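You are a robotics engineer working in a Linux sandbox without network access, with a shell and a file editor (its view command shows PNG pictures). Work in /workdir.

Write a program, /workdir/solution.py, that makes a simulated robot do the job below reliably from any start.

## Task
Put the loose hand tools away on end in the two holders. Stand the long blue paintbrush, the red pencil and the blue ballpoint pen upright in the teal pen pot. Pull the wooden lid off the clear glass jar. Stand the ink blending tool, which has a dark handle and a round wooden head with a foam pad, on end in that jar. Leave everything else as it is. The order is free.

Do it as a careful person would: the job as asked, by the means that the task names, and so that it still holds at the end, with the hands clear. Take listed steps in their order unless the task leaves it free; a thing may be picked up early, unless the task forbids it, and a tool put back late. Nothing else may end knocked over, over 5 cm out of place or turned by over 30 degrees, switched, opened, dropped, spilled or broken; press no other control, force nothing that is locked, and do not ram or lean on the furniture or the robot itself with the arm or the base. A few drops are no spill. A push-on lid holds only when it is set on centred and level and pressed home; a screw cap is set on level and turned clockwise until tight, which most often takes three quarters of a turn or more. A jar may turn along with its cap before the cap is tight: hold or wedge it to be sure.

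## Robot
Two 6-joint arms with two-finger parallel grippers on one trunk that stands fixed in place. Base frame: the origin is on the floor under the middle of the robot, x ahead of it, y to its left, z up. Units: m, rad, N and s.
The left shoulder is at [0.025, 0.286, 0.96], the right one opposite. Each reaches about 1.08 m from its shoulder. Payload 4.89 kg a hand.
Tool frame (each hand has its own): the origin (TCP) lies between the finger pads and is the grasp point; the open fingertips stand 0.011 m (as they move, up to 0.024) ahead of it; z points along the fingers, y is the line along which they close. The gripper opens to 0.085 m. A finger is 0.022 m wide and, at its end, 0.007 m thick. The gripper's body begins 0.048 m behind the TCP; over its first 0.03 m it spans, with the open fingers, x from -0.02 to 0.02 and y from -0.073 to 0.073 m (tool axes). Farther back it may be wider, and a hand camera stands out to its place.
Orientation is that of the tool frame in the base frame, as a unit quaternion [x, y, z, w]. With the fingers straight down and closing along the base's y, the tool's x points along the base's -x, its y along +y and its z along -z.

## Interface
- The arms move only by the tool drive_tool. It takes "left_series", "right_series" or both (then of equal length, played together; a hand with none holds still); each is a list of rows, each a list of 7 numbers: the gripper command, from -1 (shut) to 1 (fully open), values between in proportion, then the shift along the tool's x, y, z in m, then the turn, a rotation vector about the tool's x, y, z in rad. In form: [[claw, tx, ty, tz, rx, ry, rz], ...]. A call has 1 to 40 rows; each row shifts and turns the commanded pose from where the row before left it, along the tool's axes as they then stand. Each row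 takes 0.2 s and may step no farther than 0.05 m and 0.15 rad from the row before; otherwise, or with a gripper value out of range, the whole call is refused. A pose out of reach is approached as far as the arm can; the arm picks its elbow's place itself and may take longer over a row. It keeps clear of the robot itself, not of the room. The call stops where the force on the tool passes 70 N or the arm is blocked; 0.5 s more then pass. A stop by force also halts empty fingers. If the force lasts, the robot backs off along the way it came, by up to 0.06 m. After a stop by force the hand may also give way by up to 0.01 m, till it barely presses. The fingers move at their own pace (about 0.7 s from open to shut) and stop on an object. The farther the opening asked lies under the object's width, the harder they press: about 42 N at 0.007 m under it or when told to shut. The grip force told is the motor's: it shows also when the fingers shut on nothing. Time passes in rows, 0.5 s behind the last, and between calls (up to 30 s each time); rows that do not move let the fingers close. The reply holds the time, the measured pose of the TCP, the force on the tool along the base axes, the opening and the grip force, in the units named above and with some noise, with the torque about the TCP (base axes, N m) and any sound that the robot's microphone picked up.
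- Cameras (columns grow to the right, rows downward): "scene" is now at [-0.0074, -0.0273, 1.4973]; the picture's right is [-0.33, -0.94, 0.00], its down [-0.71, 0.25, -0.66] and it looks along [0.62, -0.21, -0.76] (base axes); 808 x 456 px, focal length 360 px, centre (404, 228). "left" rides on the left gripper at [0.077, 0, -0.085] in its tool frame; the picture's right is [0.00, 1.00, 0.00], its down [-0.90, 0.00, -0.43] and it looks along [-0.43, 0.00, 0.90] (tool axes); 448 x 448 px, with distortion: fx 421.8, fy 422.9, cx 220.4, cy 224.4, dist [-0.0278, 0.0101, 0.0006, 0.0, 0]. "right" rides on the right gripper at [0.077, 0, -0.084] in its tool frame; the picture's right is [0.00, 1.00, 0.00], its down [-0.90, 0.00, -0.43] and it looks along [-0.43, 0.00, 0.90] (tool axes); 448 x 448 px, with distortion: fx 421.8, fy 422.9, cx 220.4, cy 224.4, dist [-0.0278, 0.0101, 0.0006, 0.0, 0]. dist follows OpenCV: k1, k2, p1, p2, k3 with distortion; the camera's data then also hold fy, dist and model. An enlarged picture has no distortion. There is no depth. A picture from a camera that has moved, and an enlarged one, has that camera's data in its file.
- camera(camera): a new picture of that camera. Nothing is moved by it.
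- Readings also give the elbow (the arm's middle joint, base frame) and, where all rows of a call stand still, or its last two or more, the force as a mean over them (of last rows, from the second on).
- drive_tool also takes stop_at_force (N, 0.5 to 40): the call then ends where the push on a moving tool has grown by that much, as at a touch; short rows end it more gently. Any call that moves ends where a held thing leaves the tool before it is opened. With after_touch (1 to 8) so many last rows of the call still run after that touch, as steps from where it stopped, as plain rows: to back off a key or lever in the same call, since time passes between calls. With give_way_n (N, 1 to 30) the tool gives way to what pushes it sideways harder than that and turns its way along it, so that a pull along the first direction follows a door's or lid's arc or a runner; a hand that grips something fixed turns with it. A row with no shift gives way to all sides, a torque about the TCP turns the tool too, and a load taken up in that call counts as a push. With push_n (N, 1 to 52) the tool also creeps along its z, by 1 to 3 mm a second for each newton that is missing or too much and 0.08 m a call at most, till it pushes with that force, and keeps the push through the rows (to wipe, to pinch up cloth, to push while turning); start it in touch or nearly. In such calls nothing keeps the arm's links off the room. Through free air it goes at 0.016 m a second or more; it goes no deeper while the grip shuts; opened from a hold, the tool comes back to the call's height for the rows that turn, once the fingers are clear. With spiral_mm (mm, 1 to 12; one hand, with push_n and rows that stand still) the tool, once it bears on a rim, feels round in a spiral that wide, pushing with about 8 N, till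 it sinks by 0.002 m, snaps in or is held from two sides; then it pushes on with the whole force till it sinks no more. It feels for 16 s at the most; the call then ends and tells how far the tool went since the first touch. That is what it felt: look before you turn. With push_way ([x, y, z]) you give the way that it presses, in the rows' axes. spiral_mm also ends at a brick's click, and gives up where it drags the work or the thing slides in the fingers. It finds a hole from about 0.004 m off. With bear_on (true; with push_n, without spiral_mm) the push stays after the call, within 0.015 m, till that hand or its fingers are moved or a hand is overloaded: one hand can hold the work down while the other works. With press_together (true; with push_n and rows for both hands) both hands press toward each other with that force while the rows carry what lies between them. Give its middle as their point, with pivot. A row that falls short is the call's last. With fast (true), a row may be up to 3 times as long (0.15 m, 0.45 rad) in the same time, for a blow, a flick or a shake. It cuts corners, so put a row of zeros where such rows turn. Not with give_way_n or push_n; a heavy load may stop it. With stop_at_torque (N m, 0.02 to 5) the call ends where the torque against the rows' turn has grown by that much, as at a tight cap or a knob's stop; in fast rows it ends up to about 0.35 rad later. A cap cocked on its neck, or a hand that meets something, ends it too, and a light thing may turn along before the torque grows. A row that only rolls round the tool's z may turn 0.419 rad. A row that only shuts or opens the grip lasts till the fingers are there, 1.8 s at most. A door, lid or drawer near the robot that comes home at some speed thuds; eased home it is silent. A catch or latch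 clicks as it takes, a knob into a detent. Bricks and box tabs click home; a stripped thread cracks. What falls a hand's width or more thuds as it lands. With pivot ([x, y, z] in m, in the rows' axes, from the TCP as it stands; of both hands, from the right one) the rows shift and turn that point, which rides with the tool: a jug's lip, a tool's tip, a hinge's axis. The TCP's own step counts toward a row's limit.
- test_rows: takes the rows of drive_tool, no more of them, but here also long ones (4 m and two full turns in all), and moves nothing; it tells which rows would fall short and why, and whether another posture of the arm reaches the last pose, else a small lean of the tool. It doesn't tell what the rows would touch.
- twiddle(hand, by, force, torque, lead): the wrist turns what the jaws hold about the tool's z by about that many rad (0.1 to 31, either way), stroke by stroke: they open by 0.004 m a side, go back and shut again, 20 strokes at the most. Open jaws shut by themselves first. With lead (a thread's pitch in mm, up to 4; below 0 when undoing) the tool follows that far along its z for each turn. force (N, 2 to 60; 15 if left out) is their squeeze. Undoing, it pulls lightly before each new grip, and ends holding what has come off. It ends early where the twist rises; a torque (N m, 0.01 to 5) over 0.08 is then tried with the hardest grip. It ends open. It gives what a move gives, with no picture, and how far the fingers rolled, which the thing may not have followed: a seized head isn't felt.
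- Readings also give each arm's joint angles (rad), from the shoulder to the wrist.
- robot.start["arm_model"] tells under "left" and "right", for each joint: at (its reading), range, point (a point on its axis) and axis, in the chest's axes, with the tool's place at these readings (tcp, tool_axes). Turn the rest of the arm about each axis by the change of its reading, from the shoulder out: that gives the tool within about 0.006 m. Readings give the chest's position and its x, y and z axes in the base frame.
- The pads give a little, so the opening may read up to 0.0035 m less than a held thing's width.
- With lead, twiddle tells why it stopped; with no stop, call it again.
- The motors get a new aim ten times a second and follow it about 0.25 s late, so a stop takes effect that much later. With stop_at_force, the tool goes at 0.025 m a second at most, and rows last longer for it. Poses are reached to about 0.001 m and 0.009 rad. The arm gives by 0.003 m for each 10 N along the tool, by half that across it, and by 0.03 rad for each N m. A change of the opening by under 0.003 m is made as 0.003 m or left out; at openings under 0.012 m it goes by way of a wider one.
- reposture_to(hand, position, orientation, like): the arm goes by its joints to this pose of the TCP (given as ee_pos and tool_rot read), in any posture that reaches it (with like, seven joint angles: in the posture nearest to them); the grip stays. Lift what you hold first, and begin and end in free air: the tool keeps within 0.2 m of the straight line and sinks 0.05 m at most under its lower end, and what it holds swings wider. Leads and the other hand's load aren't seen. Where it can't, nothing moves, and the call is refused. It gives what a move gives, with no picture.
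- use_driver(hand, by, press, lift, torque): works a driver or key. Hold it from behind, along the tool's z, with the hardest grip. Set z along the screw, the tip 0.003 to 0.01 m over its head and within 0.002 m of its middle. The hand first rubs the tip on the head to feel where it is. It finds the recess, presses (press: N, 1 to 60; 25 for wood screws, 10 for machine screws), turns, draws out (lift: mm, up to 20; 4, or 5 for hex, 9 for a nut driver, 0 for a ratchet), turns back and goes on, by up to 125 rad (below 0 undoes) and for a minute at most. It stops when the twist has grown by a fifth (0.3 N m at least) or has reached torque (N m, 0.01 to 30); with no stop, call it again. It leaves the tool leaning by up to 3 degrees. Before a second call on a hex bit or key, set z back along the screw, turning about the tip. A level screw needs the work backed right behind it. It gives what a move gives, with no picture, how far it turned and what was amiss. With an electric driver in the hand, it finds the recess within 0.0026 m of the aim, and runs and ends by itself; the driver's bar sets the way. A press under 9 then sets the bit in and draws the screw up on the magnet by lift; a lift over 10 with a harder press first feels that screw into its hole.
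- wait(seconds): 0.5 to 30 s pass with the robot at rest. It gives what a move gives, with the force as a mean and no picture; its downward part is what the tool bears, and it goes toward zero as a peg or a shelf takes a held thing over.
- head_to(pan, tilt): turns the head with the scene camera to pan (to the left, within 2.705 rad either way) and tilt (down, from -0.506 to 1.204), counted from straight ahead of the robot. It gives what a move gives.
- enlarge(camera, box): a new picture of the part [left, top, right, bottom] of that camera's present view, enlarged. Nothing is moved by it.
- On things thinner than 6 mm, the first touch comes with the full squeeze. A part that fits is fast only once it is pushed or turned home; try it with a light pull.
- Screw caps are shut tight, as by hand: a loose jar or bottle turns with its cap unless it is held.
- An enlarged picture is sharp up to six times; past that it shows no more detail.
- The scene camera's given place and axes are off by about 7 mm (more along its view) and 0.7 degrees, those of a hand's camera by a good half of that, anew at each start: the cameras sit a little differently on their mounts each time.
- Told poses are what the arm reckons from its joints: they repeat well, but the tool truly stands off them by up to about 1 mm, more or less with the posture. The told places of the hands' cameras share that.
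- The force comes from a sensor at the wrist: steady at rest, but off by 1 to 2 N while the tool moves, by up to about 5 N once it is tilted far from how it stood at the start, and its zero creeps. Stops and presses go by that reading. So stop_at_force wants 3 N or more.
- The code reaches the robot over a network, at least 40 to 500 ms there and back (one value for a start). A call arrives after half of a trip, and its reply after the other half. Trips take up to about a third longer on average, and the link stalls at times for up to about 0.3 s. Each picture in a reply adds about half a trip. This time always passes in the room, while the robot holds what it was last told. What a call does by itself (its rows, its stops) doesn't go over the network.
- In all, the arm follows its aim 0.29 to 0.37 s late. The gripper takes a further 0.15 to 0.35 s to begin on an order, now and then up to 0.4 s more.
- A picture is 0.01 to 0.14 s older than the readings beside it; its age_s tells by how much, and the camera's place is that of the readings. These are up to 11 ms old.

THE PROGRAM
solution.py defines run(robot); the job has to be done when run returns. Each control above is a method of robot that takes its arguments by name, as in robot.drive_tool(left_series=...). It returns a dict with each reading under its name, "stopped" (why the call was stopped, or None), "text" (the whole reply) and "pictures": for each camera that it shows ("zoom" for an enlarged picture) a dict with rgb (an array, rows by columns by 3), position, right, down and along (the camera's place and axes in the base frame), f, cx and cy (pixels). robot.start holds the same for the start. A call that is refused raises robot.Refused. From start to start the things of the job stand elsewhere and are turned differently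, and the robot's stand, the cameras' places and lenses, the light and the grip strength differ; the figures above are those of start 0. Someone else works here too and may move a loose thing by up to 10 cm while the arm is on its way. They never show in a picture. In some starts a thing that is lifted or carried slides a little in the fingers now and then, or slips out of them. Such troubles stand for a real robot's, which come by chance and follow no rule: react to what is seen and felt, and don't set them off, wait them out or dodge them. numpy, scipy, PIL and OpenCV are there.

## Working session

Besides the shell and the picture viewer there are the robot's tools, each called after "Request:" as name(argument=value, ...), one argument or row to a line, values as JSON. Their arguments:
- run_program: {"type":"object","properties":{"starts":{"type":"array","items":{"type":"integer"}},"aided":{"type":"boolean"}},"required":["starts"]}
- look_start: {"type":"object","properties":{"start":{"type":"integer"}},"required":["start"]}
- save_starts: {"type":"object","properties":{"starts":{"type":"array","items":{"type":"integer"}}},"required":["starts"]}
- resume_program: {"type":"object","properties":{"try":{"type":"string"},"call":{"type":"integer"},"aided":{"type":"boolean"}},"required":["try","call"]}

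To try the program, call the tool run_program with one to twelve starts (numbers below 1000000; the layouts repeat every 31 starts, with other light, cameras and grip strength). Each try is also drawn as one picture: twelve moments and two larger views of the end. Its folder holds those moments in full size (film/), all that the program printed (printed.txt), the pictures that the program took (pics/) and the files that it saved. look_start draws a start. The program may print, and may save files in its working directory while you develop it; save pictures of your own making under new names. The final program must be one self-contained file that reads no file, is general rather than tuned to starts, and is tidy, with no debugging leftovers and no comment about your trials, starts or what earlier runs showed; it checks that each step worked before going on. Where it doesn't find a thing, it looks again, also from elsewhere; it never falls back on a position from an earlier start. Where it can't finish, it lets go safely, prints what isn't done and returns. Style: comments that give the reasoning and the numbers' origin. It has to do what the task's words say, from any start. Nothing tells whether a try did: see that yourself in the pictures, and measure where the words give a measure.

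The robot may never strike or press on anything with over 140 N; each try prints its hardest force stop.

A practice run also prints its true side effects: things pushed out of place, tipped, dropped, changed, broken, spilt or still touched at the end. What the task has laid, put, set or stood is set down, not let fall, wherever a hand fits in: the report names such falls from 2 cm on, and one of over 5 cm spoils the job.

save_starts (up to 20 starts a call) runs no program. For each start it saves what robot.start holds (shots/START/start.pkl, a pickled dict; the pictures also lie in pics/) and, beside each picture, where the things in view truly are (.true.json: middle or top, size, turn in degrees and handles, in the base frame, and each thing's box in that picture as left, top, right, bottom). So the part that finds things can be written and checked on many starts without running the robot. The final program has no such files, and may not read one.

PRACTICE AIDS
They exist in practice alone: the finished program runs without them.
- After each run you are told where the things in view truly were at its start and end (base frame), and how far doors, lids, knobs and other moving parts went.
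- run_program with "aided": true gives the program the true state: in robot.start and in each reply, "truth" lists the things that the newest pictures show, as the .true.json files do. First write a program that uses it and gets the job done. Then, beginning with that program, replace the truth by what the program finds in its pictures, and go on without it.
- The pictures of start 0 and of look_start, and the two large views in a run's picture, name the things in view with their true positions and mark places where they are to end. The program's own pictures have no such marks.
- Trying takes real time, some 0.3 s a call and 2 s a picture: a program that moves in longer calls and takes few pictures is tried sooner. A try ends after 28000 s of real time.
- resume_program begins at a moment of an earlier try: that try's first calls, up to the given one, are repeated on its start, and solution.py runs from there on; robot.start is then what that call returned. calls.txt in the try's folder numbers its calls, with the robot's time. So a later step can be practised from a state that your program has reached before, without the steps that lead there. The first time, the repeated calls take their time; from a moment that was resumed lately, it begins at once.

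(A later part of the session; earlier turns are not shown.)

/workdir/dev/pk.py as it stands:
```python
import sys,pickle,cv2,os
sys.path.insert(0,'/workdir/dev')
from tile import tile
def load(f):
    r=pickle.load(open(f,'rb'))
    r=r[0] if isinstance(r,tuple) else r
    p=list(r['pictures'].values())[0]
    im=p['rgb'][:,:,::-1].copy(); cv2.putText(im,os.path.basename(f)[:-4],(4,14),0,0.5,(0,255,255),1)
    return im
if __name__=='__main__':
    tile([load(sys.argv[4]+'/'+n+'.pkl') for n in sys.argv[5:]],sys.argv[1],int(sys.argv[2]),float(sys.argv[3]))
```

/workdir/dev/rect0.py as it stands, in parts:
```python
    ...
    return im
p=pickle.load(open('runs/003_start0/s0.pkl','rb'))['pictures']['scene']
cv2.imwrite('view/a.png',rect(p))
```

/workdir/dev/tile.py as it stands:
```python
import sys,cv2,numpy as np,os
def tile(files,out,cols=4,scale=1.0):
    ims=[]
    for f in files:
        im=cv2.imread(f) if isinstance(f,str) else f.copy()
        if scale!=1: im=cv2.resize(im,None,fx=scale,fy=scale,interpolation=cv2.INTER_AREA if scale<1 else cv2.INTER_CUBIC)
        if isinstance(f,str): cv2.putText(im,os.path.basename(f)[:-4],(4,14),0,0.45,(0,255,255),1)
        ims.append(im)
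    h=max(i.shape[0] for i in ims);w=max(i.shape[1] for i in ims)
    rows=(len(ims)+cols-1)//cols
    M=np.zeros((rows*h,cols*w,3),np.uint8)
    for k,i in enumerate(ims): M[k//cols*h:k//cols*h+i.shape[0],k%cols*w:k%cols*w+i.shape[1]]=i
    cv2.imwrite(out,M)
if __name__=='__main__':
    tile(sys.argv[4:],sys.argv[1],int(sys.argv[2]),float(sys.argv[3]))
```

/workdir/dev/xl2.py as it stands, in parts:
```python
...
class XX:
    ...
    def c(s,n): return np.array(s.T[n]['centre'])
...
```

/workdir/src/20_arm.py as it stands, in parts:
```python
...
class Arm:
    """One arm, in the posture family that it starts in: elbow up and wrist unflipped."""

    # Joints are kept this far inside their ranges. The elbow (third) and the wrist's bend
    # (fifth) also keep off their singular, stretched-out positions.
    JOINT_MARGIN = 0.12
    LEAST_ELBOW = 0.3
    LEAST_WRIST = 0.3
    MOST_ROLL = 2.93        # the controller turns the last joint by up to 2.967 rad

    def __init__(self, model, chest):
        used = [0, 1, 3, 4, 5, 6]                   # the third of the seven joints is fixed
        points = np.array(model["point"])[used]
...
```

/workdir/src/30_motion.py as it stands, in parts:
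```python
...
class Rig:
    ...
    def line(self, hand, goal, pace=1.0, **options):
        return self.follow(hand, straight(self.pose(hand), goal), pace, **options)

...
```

Request:
run_program(
  starts=[31],
  aided=true,
)

```text
start 31: the program ran to its end; ended at 193 s after 113 calls; force stops 0; side effects: none; picture: runs/008_start31/film.png
truly, at the start (base frame, m): art brush middle [0.757, 0.169, 0.765], turned 50.0 degrees; teal pen pot middle [0.813, -0.047, 0.809], turned 179.0 degrees; pencil middle [0.659, -0.019, 0.764], turned 116.0 degrees; pen middle [0.683, -0.549, 0.765], turned -156.0 degrees; glass storage jar middle [0.718, -0.233, 0.807], turned -22.0 degrees; ink blending tool middle [0.744, 0.31, 0.775], turned -90.0 degrees; lid middle [0.718, -0.233, 0.857], turned -22.0 degrees
truly, at the end (base frame, m): art brush middle [0.756, 0.168, 0.765], turned 50.0 degrees; teal pen pot middle [0.813, -0.047, 0.809], turned 179.0 degrees; pencil middle [0.659, -0.019, 0.764], turned 116.0 degrees; pen middle [0.683, -0.549, 0.765], turned -156.0 degrees; glass storage jar middle [0.718, -0.233, 0.807], turned -22.0 degrees; ink blending tool middle [0.659, 0.198, 0.8], turned -83.0 degrees; blue banner die-cut middle [0.994, 0.104, 0.762], turned -90.0 degrees; yellow ticket die-cut middle [1.007, 0.14, 0.763], turned -90.0 degrees; lid middle [0.718, -0.233, 0.857], turned -22.0 degrees; beige camera print card middle [1.001, 0.056, 0.762], turned -90.0 degrees
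truly, parts that move: bottom page margin turns from -150 (shut) to 150 (open) degrees: 0 at the start, 0 to 0 on the way, 0 at the end; lower page margin turns from -150 (shut) to 150 (open) degrees: -0 at the start, -0 to -0 on the way, -0 at the end; embossing folder lid turns from 0 (shut) to 78 (open) degrees: -0 at the start, -0 to -0 on the way, -0 at the end; press bed slides from 0 (shut) to 165 (open) mm: 0 at the start, 0 to 0 on the way, 0 at the end; press crank turns from 0 (shut) to 360 (open) degrees: 0 at the start, 0 to 0 on the way, 0 at the end
.2] w 0.0092 32.3 t 68.7 None []
   off [-0.034  -0.3163 -1.1637] 0.0092
   off [-0.7891 -1.5482 -1.1991] 0.0092
   off [ 0.5651 -1.2151 -1.3054] 0.0092
   off [-0.5175 -0.0855 -2.3248] 0.0092
   off [-0.9025 -1.3242 -1.4952] 0.0092
   true art brush {'centre': [0.756, 0.167, 0.765], 'yaw': 50.0, 'tilt': 0, 'foot_top_z': [0.76, 0.77]}
grip 0.180 0.4 left [0.8003, 0.2191, 0.7868] F [-1.1, 0.2, -0.1] Fo [0.1, -0.3, -0.3] w 0.0069 32.9 t 95.2 None []
   off [-0.3747  0.1699  0.7241] 0.0069
   off [ 0.0254 -0.3095  0.4976] 0.0069
   off [-0.3587  0.144   1.1514] 0.0069
   off [ 0.6268 -0.1241  1.0161] 0.0069
   off [0.5358 0.26   1.2092] 0.0069
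   true art brush {'centre': [0.757, 0.168, 0.765], 'yaw': 50.0, 'tilt': 0, 'foot_top_z': [0.76, 0.77]}
grip 0.160 0.4 left [0.7885, 0.2053, 0.788] F [-1.0, 0.1, -0.3] Fo [0.1, -0.4, -0.1] w 0.0076 32.9 t 122.2 None []
   off [-1.421  -0.209  -0.6157] 0.0076
   off [-1.1108 -0.0578 -1.0847] 0.0076
   off [-0.7853 -0.8773 -0.4402] 0.0076
   off [-0.4725  0.3085 -1.3618] 0.0076
   off [-1.0351 -0.5966 -0.6395] 0.0076
head left [0.7228, 0.3092, 0.7876] F [0.1, -0.2, 1.9] Fo [0.4, -0.1, 0.1] w 0.0315 32.8 t 149.4 None []
laid left [0.6805, 0.2693, 0.7892] F [-0.2, -0.2, 0.2] Fo [0.5, -0.3, -0.1] w 0.0315 33.2 t 160.0 None []
{'name': 'ink blending tool', 'centre': [0.671, 0.25, 0.775], 'size': [0.032, 0.032, 0.079], 'yaw': 150.0, 'tilt': 95, 'foot_top_z': [0.755, 0.795]}
[[ 0.4569  0.8594  1.79    2.7643  2.6142 -1.7035]] [0.0324]
None
bulb left [0.6503, 0.2135, 0.7823] F [0.4, 0.1, 0.7] Fo [0.2, -0.2, -0.4] w 0.0237 32.5 t 172.8 None []
{'name': 'ink blending tool', 'centre': [0.671, 0.25, 0.836], 'size': [0.032, 0.032, 0.079], 'yaw': 150.0, 'tilt': 94, 'foot_top_z': [0.815, 0.857]}
   true ink blending tool {'centre': [0.659, 0.199, 0.848], 'yaw': -83.0, 'tilt': 1, 'foot_top_z': [0.808, 0.888]}
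   expect [0.6601 0.2003 0.849 ]
stopped in row 11 (left hand): the force on the tool changed by as much as was asked; the commanded pose now lies on the row's line, as far along as the tool got
floor left [0.6473, 0.1997, 0.8412] F [1.0, 0.0, 0.1] Fo [0.3, -0.1, -0.2] w 0.0237 32.8 t 188.4 stopped in row 11 (left hand): the force on the tool changed by as much as was asked; the commanded pose now lies on the row's line, as far along as the tool got []
   below plan 0.0006998171430421252
{'name': 'ink blending tool', 'centre': [0.659, 0.198, 0.8], 'size': [0.032, 0.032, 0.079], 'yaw': -83.0, 'tilt': 0, 'foot_top_z': [0.76, 0.839]}
```

```bash
cd /workdir; cut -c1-150 runs/008_start31/printed.txt | grep -v "^stopped\|^None" | head -18; python3 dev/pk.py view/a.png 5 0.7 runs/008_start31 inkheld inkhover inkheld2 inkabove inkafter; python3 dev/pk.py view/b.png 1 0.7 runs/008_start31 inkz; python3 -c "
import cv2,numpy as np
a=cv2.imread('view/a.png');b=cv2.imread('view/b.png');b=np.pad(b,((0,0),(0,a.shape[1]-b.shape[1]),(0,0)));cv2.imwrite('view/c.png',np.vstack([a,b]))"
```

```text
   true art brush {'centre': [0.757, 0.169, 0.765], 'yaw': 50.0, 'tilt': 0, 'foot_top_z': [0.76, 0.77]}
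grip 0.180 0.0 left [0.8, 0.2209, 0.7856] F [-0.4, -0.2, 0.2] Fo [0.2, -0.4, 0.0] w 0.0071 32.9 t 15.5 None []
   off [-0.025  -0.1338 -0.4312] 0.0071
   off [-0.025   0.0662 -1.0312] 0.0071
   off [ 0.6992  0.5332 -0.5989] 0.0071
   off [ 1.1171  0.3486 -0.3528] 0.0071
   off [-0.225  -0.1338 -1.6312] 0.0071
   true art brush {'centre': [0.758, 0.169, 0.765], 'yaw': 50.0, 'tilt': 0, 'foot_top_z': [0.76, 0.77]}
grip 0.160 0.0 left [0.7885, 0.2058, 0.7852] F [-0.2, -0.4, 0.4] Fo [-0.3, -0.4, 0.0] w 0.0085 32.7 t 42.2 None []
   off [-0.1088 -0.2451 -0.6173] 0.0085
   off [-0.0661 -0.367   0.5051] 0.0085
   off [0.024  0.0137 0.3209] 0.0085
   off [ 0.1492 -0.5912 -0.5627] 0.0085
   off [-0.2652 -1.0985 -0.1478] 0.0085
   true art brush {'centre': [0.757, 0.169, 0.765], 'yaw': 50.0, 'tilt': 0, 'foot_top_z': [0.76, 0.77]}
grip 0.145 0.0 left [0.7789, 0.1946, 0.7858] F [0.2, -0.2, 0.5] Fo [0.0, -0.1, -0.2] w 0.0092 32.3 t 68.7 None []
   off [-0.034  -0.3163 -1.1637] 0.0092
   off [-0.7891 -1.5482 -1.1991] 0.0092
```

View /workdir/view/c.png

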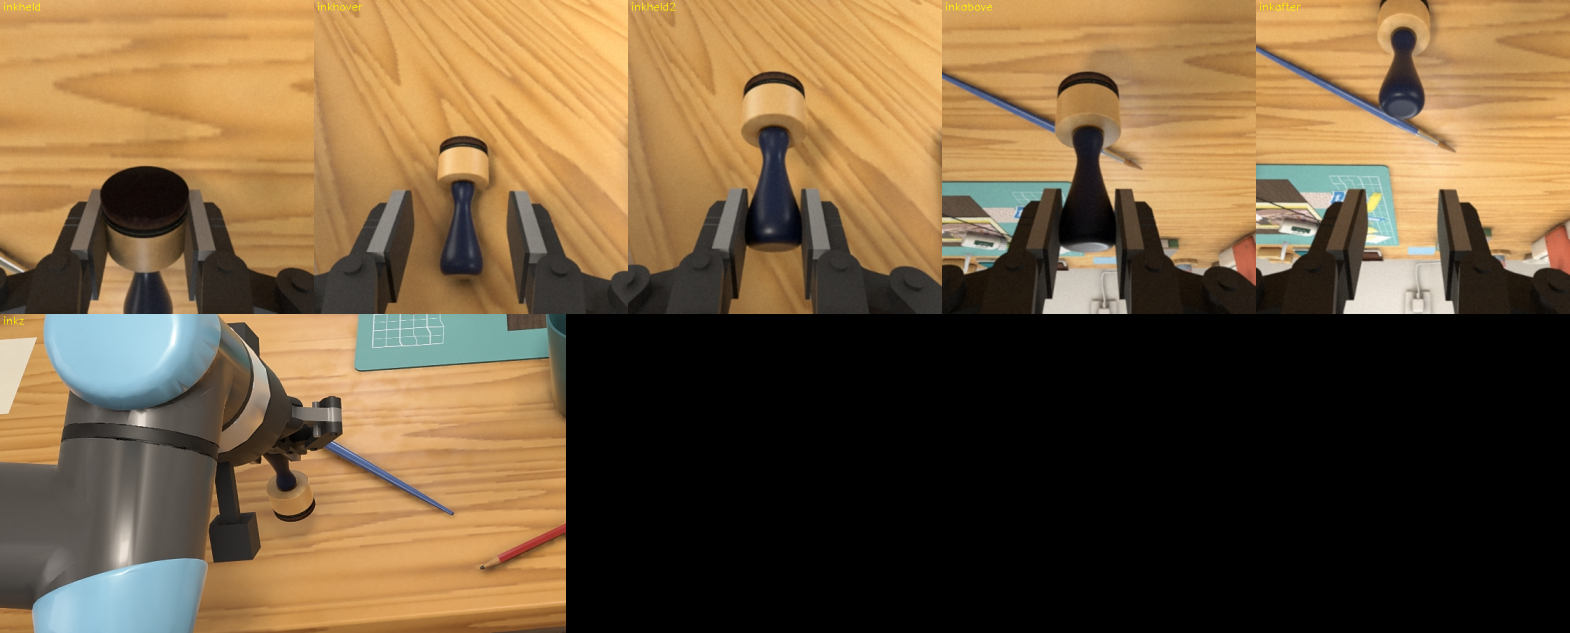

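```bash
cd /workdir
cat > dev/meas.py <<'E'
import pickle,numpy as np,cv2
def strip(f,c,yaw,z,L,res=0.00018,W=0.02):
    r=pickle.load(open(f,'rb')); r=r[0] if isinstance(r,tuple) else r
    p=list(r['pictures'].values())[0]
    a=np.array([np.cos(yaw),np.sin(yaw),0]);n=np.array([-a[1],a[0],0])
    s=np.arange(-L/2-0.012,0.245-L/2,res);w=np.arange(-W,W,res)
    P=np.array([c[0],c[1],z])+s[None,:,None]*a+w[:,None,None]*n-p['position']
    d=P@p['along'];x=P@p['right']/d;y=P@p['down']/d
    if 'dist' in p:
        r2=x*x+y*y;k=1+p['dist'][0]*r2+p['dist'][1]*r2*r2;x=x*k;y=y*k
    im=cv2.remap(p['rgb'],(p['cx']+p['f']*x).astype('f'),(p['cy']+p.get('fy',p['f'])*y).astype('f'),cv2.INTER_CUBIC)[:,:,::-1].copy()
    for m in range(0,240,10):
        u=int((m/1000+0.012)/res);cv2.line(im,(u,0),(u,12),(255,255,255));cv2.putText(im,str(m),(u-10,26),0,0.4,(255,255,255))
    return im
R='runs/003_start0/'
ims=[strip(R+'art_brush.pkl',(0.757,0.169),np.radians(50),0.765,0.225,W=0.012),strip(R+'pencil.pkl',(0.659,-0.019),np.radians(116),0.764,0.172,W=0.012),strip(R+'pen.pkl',(0.683,-0.549),np.radians(24),0.765,0.142,W=0.014),strip(R+'ink_blending_tool.pkl',(0.744,0.31),0,0.774,0.079)]
h=min(i.shape[1] for i in ims)
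cv2.imwrite('view/a.png',np.vstack([i[:,:h] for i in ims]))
E
python3 dev/meas.py
```

```text
(no output)
```

View /workdir/view/a.png

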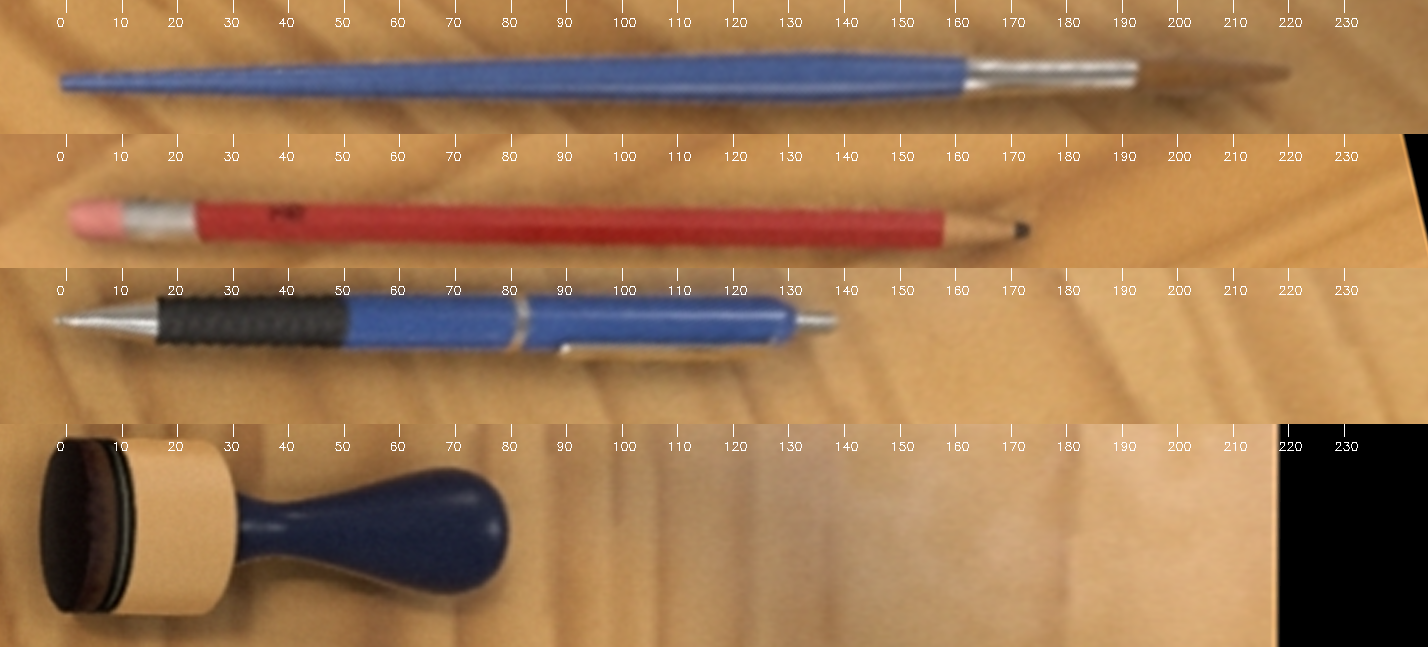

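```bash
cd /workdir && ls -la . src dev runs && cat src/00_head.py src/10_geometry.py src/20_arm.py
```

```text
.:
total 68
drwxr-xr-x  9 agent agent  4096 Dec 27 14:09 .
drwxr-xr-x 22 root  root   4096 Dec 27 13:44 ..
drwxr-xr-x  2 agent agent  4096 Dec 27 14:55 dev
drwxr-xr-x  2 agent agent  4096 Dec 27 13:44 pics
drwxr-xr-x  8 agent agent  4096 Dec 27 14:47 runs
drwxr-xr-x 33 agent agent  4096 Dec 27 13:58 shots
-rw-r--r--  1 agent agent 26267 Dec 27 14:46 solution.py
drwxr-xr-x  2 agent agent  4096 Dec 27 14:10 src
drwxr-xr-x  3 agent agent  4096 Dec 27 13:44 start0
drwxr-xr-x  2 agent agent  4096 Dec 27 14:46 view

dev:
total 72
drwxr-xr-x 2 agent agent 4096 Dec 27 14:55 .
drwxr-xr-x 9 agent agent 4096 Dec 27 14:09 ..
-rw-r--r-- 1 agent agent 1235 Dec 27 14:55 meas.py
-rw-r--r-- 1 agent agent  449 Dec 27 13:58 mont.py
-rw-r--r-- 1 agent agent  459 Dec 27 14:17 pk.py
-rw-r--r-- 1 agent agent  853 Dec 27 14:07 rect0.py
-rw-r--r-- 1 agent agent  533 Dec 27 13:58 summ.py
-rw-r--r-- 1 agent agent  688 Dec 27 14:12 t1.py
-rw-r--r-- 1 agent agent 1048 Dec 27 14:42 t2.py
-rw-r--r-- 1 agent agent 1218 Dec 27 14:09 t_arm.py
-rw-r--r-- 1 agent agent  761 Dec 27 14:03 tile.py
-rw-r--r-- 1 agent agent 1658 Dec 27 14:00 x1.py
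-rw-r--r-- 1 agent agent 3010 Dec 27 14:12 x2.py
-rw-r--r-- 1 agent agent 5146 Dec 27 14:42 x3.py
-rw-r--r-- 1 agent agent 3604 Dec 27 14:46 x4.py
-rw-r--r-- 1 agent agent 1750 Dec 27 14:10 xl2.py
-rw-r--r-- 1 agent agent 2265 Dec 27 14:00 xlib.py

runs:
total 32
drwxr-xr-x 8 agent agent 4096 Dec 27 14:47 .
drwxr-xr-x 9 agent agent 4096 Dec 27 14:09 ..
drwxr-xr-x 4 agent agent 4096 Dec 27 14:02 003_start0
drwxr-xr-x 4 agent agent 4096 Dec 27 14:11 004_start0
drwxr-xr-x 4 agent agent 4096 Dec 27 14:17 005_start0
drwxr-xr-x 4 agent agent 4096 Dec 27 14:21 006_start0
drwxr-xr-x 4 agent agent 4096 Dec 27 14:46 007_start0
drwxr-xr-x 4 agent agent 4096 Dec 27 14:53 008_start31

src:
total 36
drwxr-xr-x 2 agent agent  4096 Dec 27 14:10 .
drwxr-xr-x 9 agent agent  4096 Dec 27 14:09 ..
-rw-r--r-- 1 agent agent   430 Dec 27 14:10 00_head.py
-rw-r--r-- 1 agent agent  2915 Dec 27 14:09 10_geometry.py
-rw-r--r-- 1 agent agent  6557 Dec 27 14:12 20_arm.py
-rw-r--r-- 1 agent agent 11011 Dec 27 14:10 30_motion.py
"""Put the brush, pencil and pen in the pen pot, open the jar and stand the ink tool in it."""
import itertools

import cv2
import numpy as np
from scipy import ndimage, optimize
from scipy.spatial.transform import Rotation, Slerp

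UP = np.array([0.0, 0.0, 1.0])
HANDS = ("left", "right")
OTHER = {"left": "right", "right": "left"}


class Trouble(Exception):
    """A step did not work; the job takes stock and tries again."""


# ---------------------------------------------------------------------------------------------
# Poses are 4 x 4 matrices in the base frame. Most helpers also take stacks of them.
# ---------------------------------------------------------------------------------------------

def unit(v):
    v = np.asarray(v, float)
    return v / np.maximum(np.linalg.norm(v, axis=-1, keepdims=True), 1e-12)


def dot(a, b):
    return np.sum(a * b, axis=-1)


def heading(angle):
    """The level unit vector at this angle from the base's x."""
    angle = np.asarray(angle, float)
    return np.stack([np.cos(angle), np.sin(angle), np.zeros_like(angle)], -1)


def angle_between(a, b):
    return np.arccos(np.clip(dot(unit(a), unit(b)), -1, 1))


def flat_distance(a, b):
    return np.linalg.norm(np.asarray(a)[..., :2] - np.asarray(b)[..., :2], axis=-1)


def make_pose(origin, y_axis, z_axis):
    origin, y, z = np.broadcast_arrays(origin, unit(y_axis), unit(z_axis))
    pose = np.zeros(origin.shape[:-1] + (4, 4))
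    pose[..., :3, :] = np.stack([np.cross(y, z), y, z, origin], -1)
    pose[..., 3, 3] = 1
    return pose


def downward(origin, yaw):
    """Fingers straight down; at yaw 0 they close along y, with the camera toward the robot."""
    return make_pose(origin, heading(np.asarray(yaw) + np.pi / 2), -UP)


def shifted(pose, by):
    by = np.asarray(by, float)
    pose = np.array(np.broadcast_to(pose, np.broadcast_shapes(pose.shape[:-2], by.shape[:-1]) + (4, 4)))
    pose[..., :3, 3] += by
    return pose


def backed(pose, distance):
    """The pose drawn back along its fingers."""
    return shifted(pose, -distance * pose[..., :3, 2])


def turned(pose, turn, about):
    """The pose turned by a rotation vector (base axes) about a point."""
    rotation = Rotation.from_rotvec(turn).as_matrix()
    motion = np.zeros(rotation.shape[:-2] + (4, 4))
    motion[..., :3, :3] = rotation
    motion[..., :3, 3] = about - np.einsum("...ij,...j->...i", rotation, about)
    motion[..., 3, 3] = 1
    return motion @ pose


def to_base(pose, point):
    return np.einsum("...ij,...j->...i", pose[..., :3, :3], point) + pose[..., :3, 3]


def to_local(pose, point):
    return np.einsum("...ji,...j->...i", pose[..., :3, :3], point - pose[..., :3, 3])


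def straight(start, end, spacing=0.01):
    """Poses on the straight way between two; 1 rad of turn counts as 0.3 m."""
    turn = Rotation.from_matrix(end[:3, :3] @ start[:3, :3].T).as_rotvec()
    shift = end[:3, 3] - start[:3, 3]
    count = int(max(np.linalg.norm(shift), 0.3 * np.linalg.norm(turn)) / spacing) + 2
    share = np.linspace(0, 1, count)[:, None]
    return shifted(turned(start, share * turn, start[:3, 3]), share * shift)


def segment_distance(points, a, b):
    span = b - a
    share = np.clip(dot(points - a, span) / max(dot(span, span), 1e-12), 0, 1)
    return np.linalg.norm(points - a - share[..., None] * span, axis=-1)


# ---------------------------------------------------------------------------------------------
# The arms: kinematics and a body of spheres, to plan moves that keep off the room.
# ---------------------------------------------------------------------------------------------

FULL_OPENING = 0.085
PAD_HALF_WIDTH = 0.011
PAD_THICKNESS = 0.007


def tip_ahead(opening):
    """How far the fingertips stand ahead of the TCP. They swing on links of 0.057 m, which
    gives the told 0.011 m when open and 0.024 m when shut."""
    return 0.024 - 0.057 + np.sqrt(0.057 ** 2 - (opening / 2 - 0.006) ** 2)


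def gripper_spheres(opening):
    """Rows of x, y, z and radius in the tool frame. The fingers' 16 rows come first."""
    tip, half = tip_ahead(opening), opening / 2
    rows = []
    for side in (-1, 1):
        for x in (-0.0075, 0.0075):
            rows += [[x, side * (half + 0.0035), tip - back, 0.0035] for back in (0.0035, 0.015)]
        rows += [[x, side * (half + 0.007), tip - 0.03, 0.008] for x in (-0.005, 0.005)]
        rows += [[x, side * (half + 0.016), tip - 0.05, 0.014] for x in (-0.006, 0.006)]
    for side in (-1, 1):
        rows += [[0, side * (0.5 * half + 0.032), -0.062, 0.021], [0, side * 0.04, -0.088, 0.022]]
    rows += [[0, 0, -0.078, 0.028], [0, 0, -0.105, 0.04], [0, 0, -0.135, 0.042]]
    rows += [[0.082, 0, -0.096, 0.028], [0.05, 0, -0.115, 0.018]]    # the camera and its bracket
    return np.array(rows)


FINGER_SPHERES = 16


class Arm:
    """One arm, in the posture family that it starts in: elbow up and wrist unflipped."""

    # Joints are kept this far inside their ranges. The elbow (third) and the wrist's bend
    # (fifth) also keep off their singular, stretched-out positions.
    JOINT_MARGIN = 0.12
    LEAST_ELBOW = 0.3
    LEAST_WRIST = 0.3
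    MOST_ROLL = 2.93        # the controller turns the last joint by up to 2.967 rad

    def __init__(self, model, chest):
        used = [0, 1, 3, 4, 5, 6]                   # the third of the seven joints is fixed
        points = np.array(model["point"])[used]
        self.side = np.sign(points[0, 1])
        self.base = points[0] + chest
        lengths = np.linalg.norm(np.diff(points, axis=0), axis=1)
        across = -self.side * np.array(model["axis"][1])
        self.shoulder_in, self.elbow_in, _, self.wrist_in = (points[1:5] - points[0]) @ across
        self.upper = np.sqrt(lengths[1] ** 2 - (self.shoulder_in - self.elbow_in) ** 2)
        self.fore = lengths[2]
        self.link = abs((points[5] - points[4]) @ np.array(model["axis"][5]))
        self.tool = abs((np.array(model["tcp"]) - points[4]) @ np.array(model["axis"][6]))
        self.limits = np.array(model["range"])[used] + [self.JOINT_MARGIN, -self.JOINT_MARGIN]
        self.limits[2, 0] = self.LEAST_ELBOW
        self.limits[4] = self.LEAST_WRIST, np.pi - self.LEAST_WRIST
        self.limits[5] = -self.MOST_ROLL, self.MOST_ROLL

    def _skeleton(self, q):
        out = heading(-self.side * q[..., 0])
        left = np.cross(UP, out)
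        inward = -self.side * left

        def slanted(angle):
            return np.sin(angle)[..., None] * out + np.cos(angle)[..., None] * UP

        upper = self.upper * slanted(q[..., 1])
        shoulder = self.base + self.shoulder_in * inward
        elbow = self.base + self.elbow_in * inward + upper
        wrist1 = elbow + self.fore * slanted(q[..., 1] + q[..., 2])
        wrist2 = wrist1 + (self.wrist_in - self.elbow_in) * inward
        link = slanted(q[..., 1] + q[..., 2] - q[..., 3] + np.pi / 2)
        centre = wrist2 + self.link * link
        z = np.sin(q[..., 4, None]) * np.cross(left, link) + np.cos(q[..., 4, None]) * inward
        x = -np.cos(q[..., 5, None]) * link + self.side * np.sin(q[..., 5, None]) * np.cross(z, link)
        # Each link as a capsule: its two ends, its radius and how many spheres stand for it.
        capsules = [(shoulder, shoulder + upper, 0.062, 6),
                    (shoulder + upper, elbow, 0.065, 3),
                    (elbow, wrist1, 0.046, 9),
                    (wrist1 - 0.015 * inward, wrist2, 0.046, 4),
                    (wrist2 - 0.015 * link, centre, 0.046, 4),
                    (centre - 0.015 * z, centre + 0.08 * z, 0.043, 4)]
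        return make_pose(centre + self.tool * z, np.cross(z, x), z), capsules

    def forward(self, q):
        return self._skeleton(q)[0]

    def inverse(self, pose):
        """Joint angles for the poses, and whether each is within reach and the limits."""
        x, z = pose[..., :3, 0], pose[..., :3, 2]
        centre = pose[..., :3, 3] - self.tool * z - self.base
        sideways = self.wrist_in / np.maximum(np.linalg.norm(centre[..., :2], axis=-1), 1e-6)
        azimuth = np.arctan2(centre[..., 1], centre[..., 0]) + self.side * np.arcsin(np.minimum(sideways, 1))
        out = heading(azimuth)
        left = np.cross(UP, out)
        link = unit(np.cross(z, left))
        wrist = centre - self.link * link
        r, h = dot(wrist, out), wrist[..., 2]
        cosine = (r * r + h * h - self.upper ** 2 - self.fore ** 2) / (2 * self.upper * self.fore)
        elbow = np.arccos(np.clip(cosine, -1, 1))
        lift = np.arctan2(r, h) - np.arctan2(self.fore * np.sin(elbow), self.upper + self.fore * np.cos(elbow))
        pitch = lift + elbow - np.arctan2(dot(link, out), link[..., 2]) + np.pi / 2
        lowest = self.limits[3].mean() - np.pi
        q = np.stack([-self.side * azimuth, lift, elbow, (pitch - lowest) % (2 * np.pi) + lowest,
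                      np.arccos(np.clip(-self.side * dot(z, left), -1, 1)),
                      np.arctan2(self.side * dot(x, np.cross(z, link)), -dot(x, link))], -1)
        return q, (sideways < 1) & np.all((q >= self.limits[:, 0]) & (q <= self.limits[:, 1]), -1)

    def strain(self, q):
        """A cost that is 0 for easy postures and grows to 1 for each joint at its limit."""
        room = np.minimum(q - self.limits[:, 0], self.limits[:, 1] - q)
        return np.sum(np.clip(1 - room / 0.45, 0, 1) ** 2, -1)

    def spheres(self, q, on_tool):
        """Centres and radii of the spheres that ride on the tool, and then of the links."""
        pose, capsules = self._skeleton(q)
        centres = [to_base(pose[..., None, :, :], on_tool[:, :3])]
        radii = [on_tool[:, 3]]
        for a, b, radius, count in capsules:
            centres.append(a[..., None, :] + np.linspace(0, 1, count)[:, None] * (b - a)[..., None, :])
            radii.append(np.full(count, radius))
        return np.concatenate(centres, -2), np.concatenate(radii)
```

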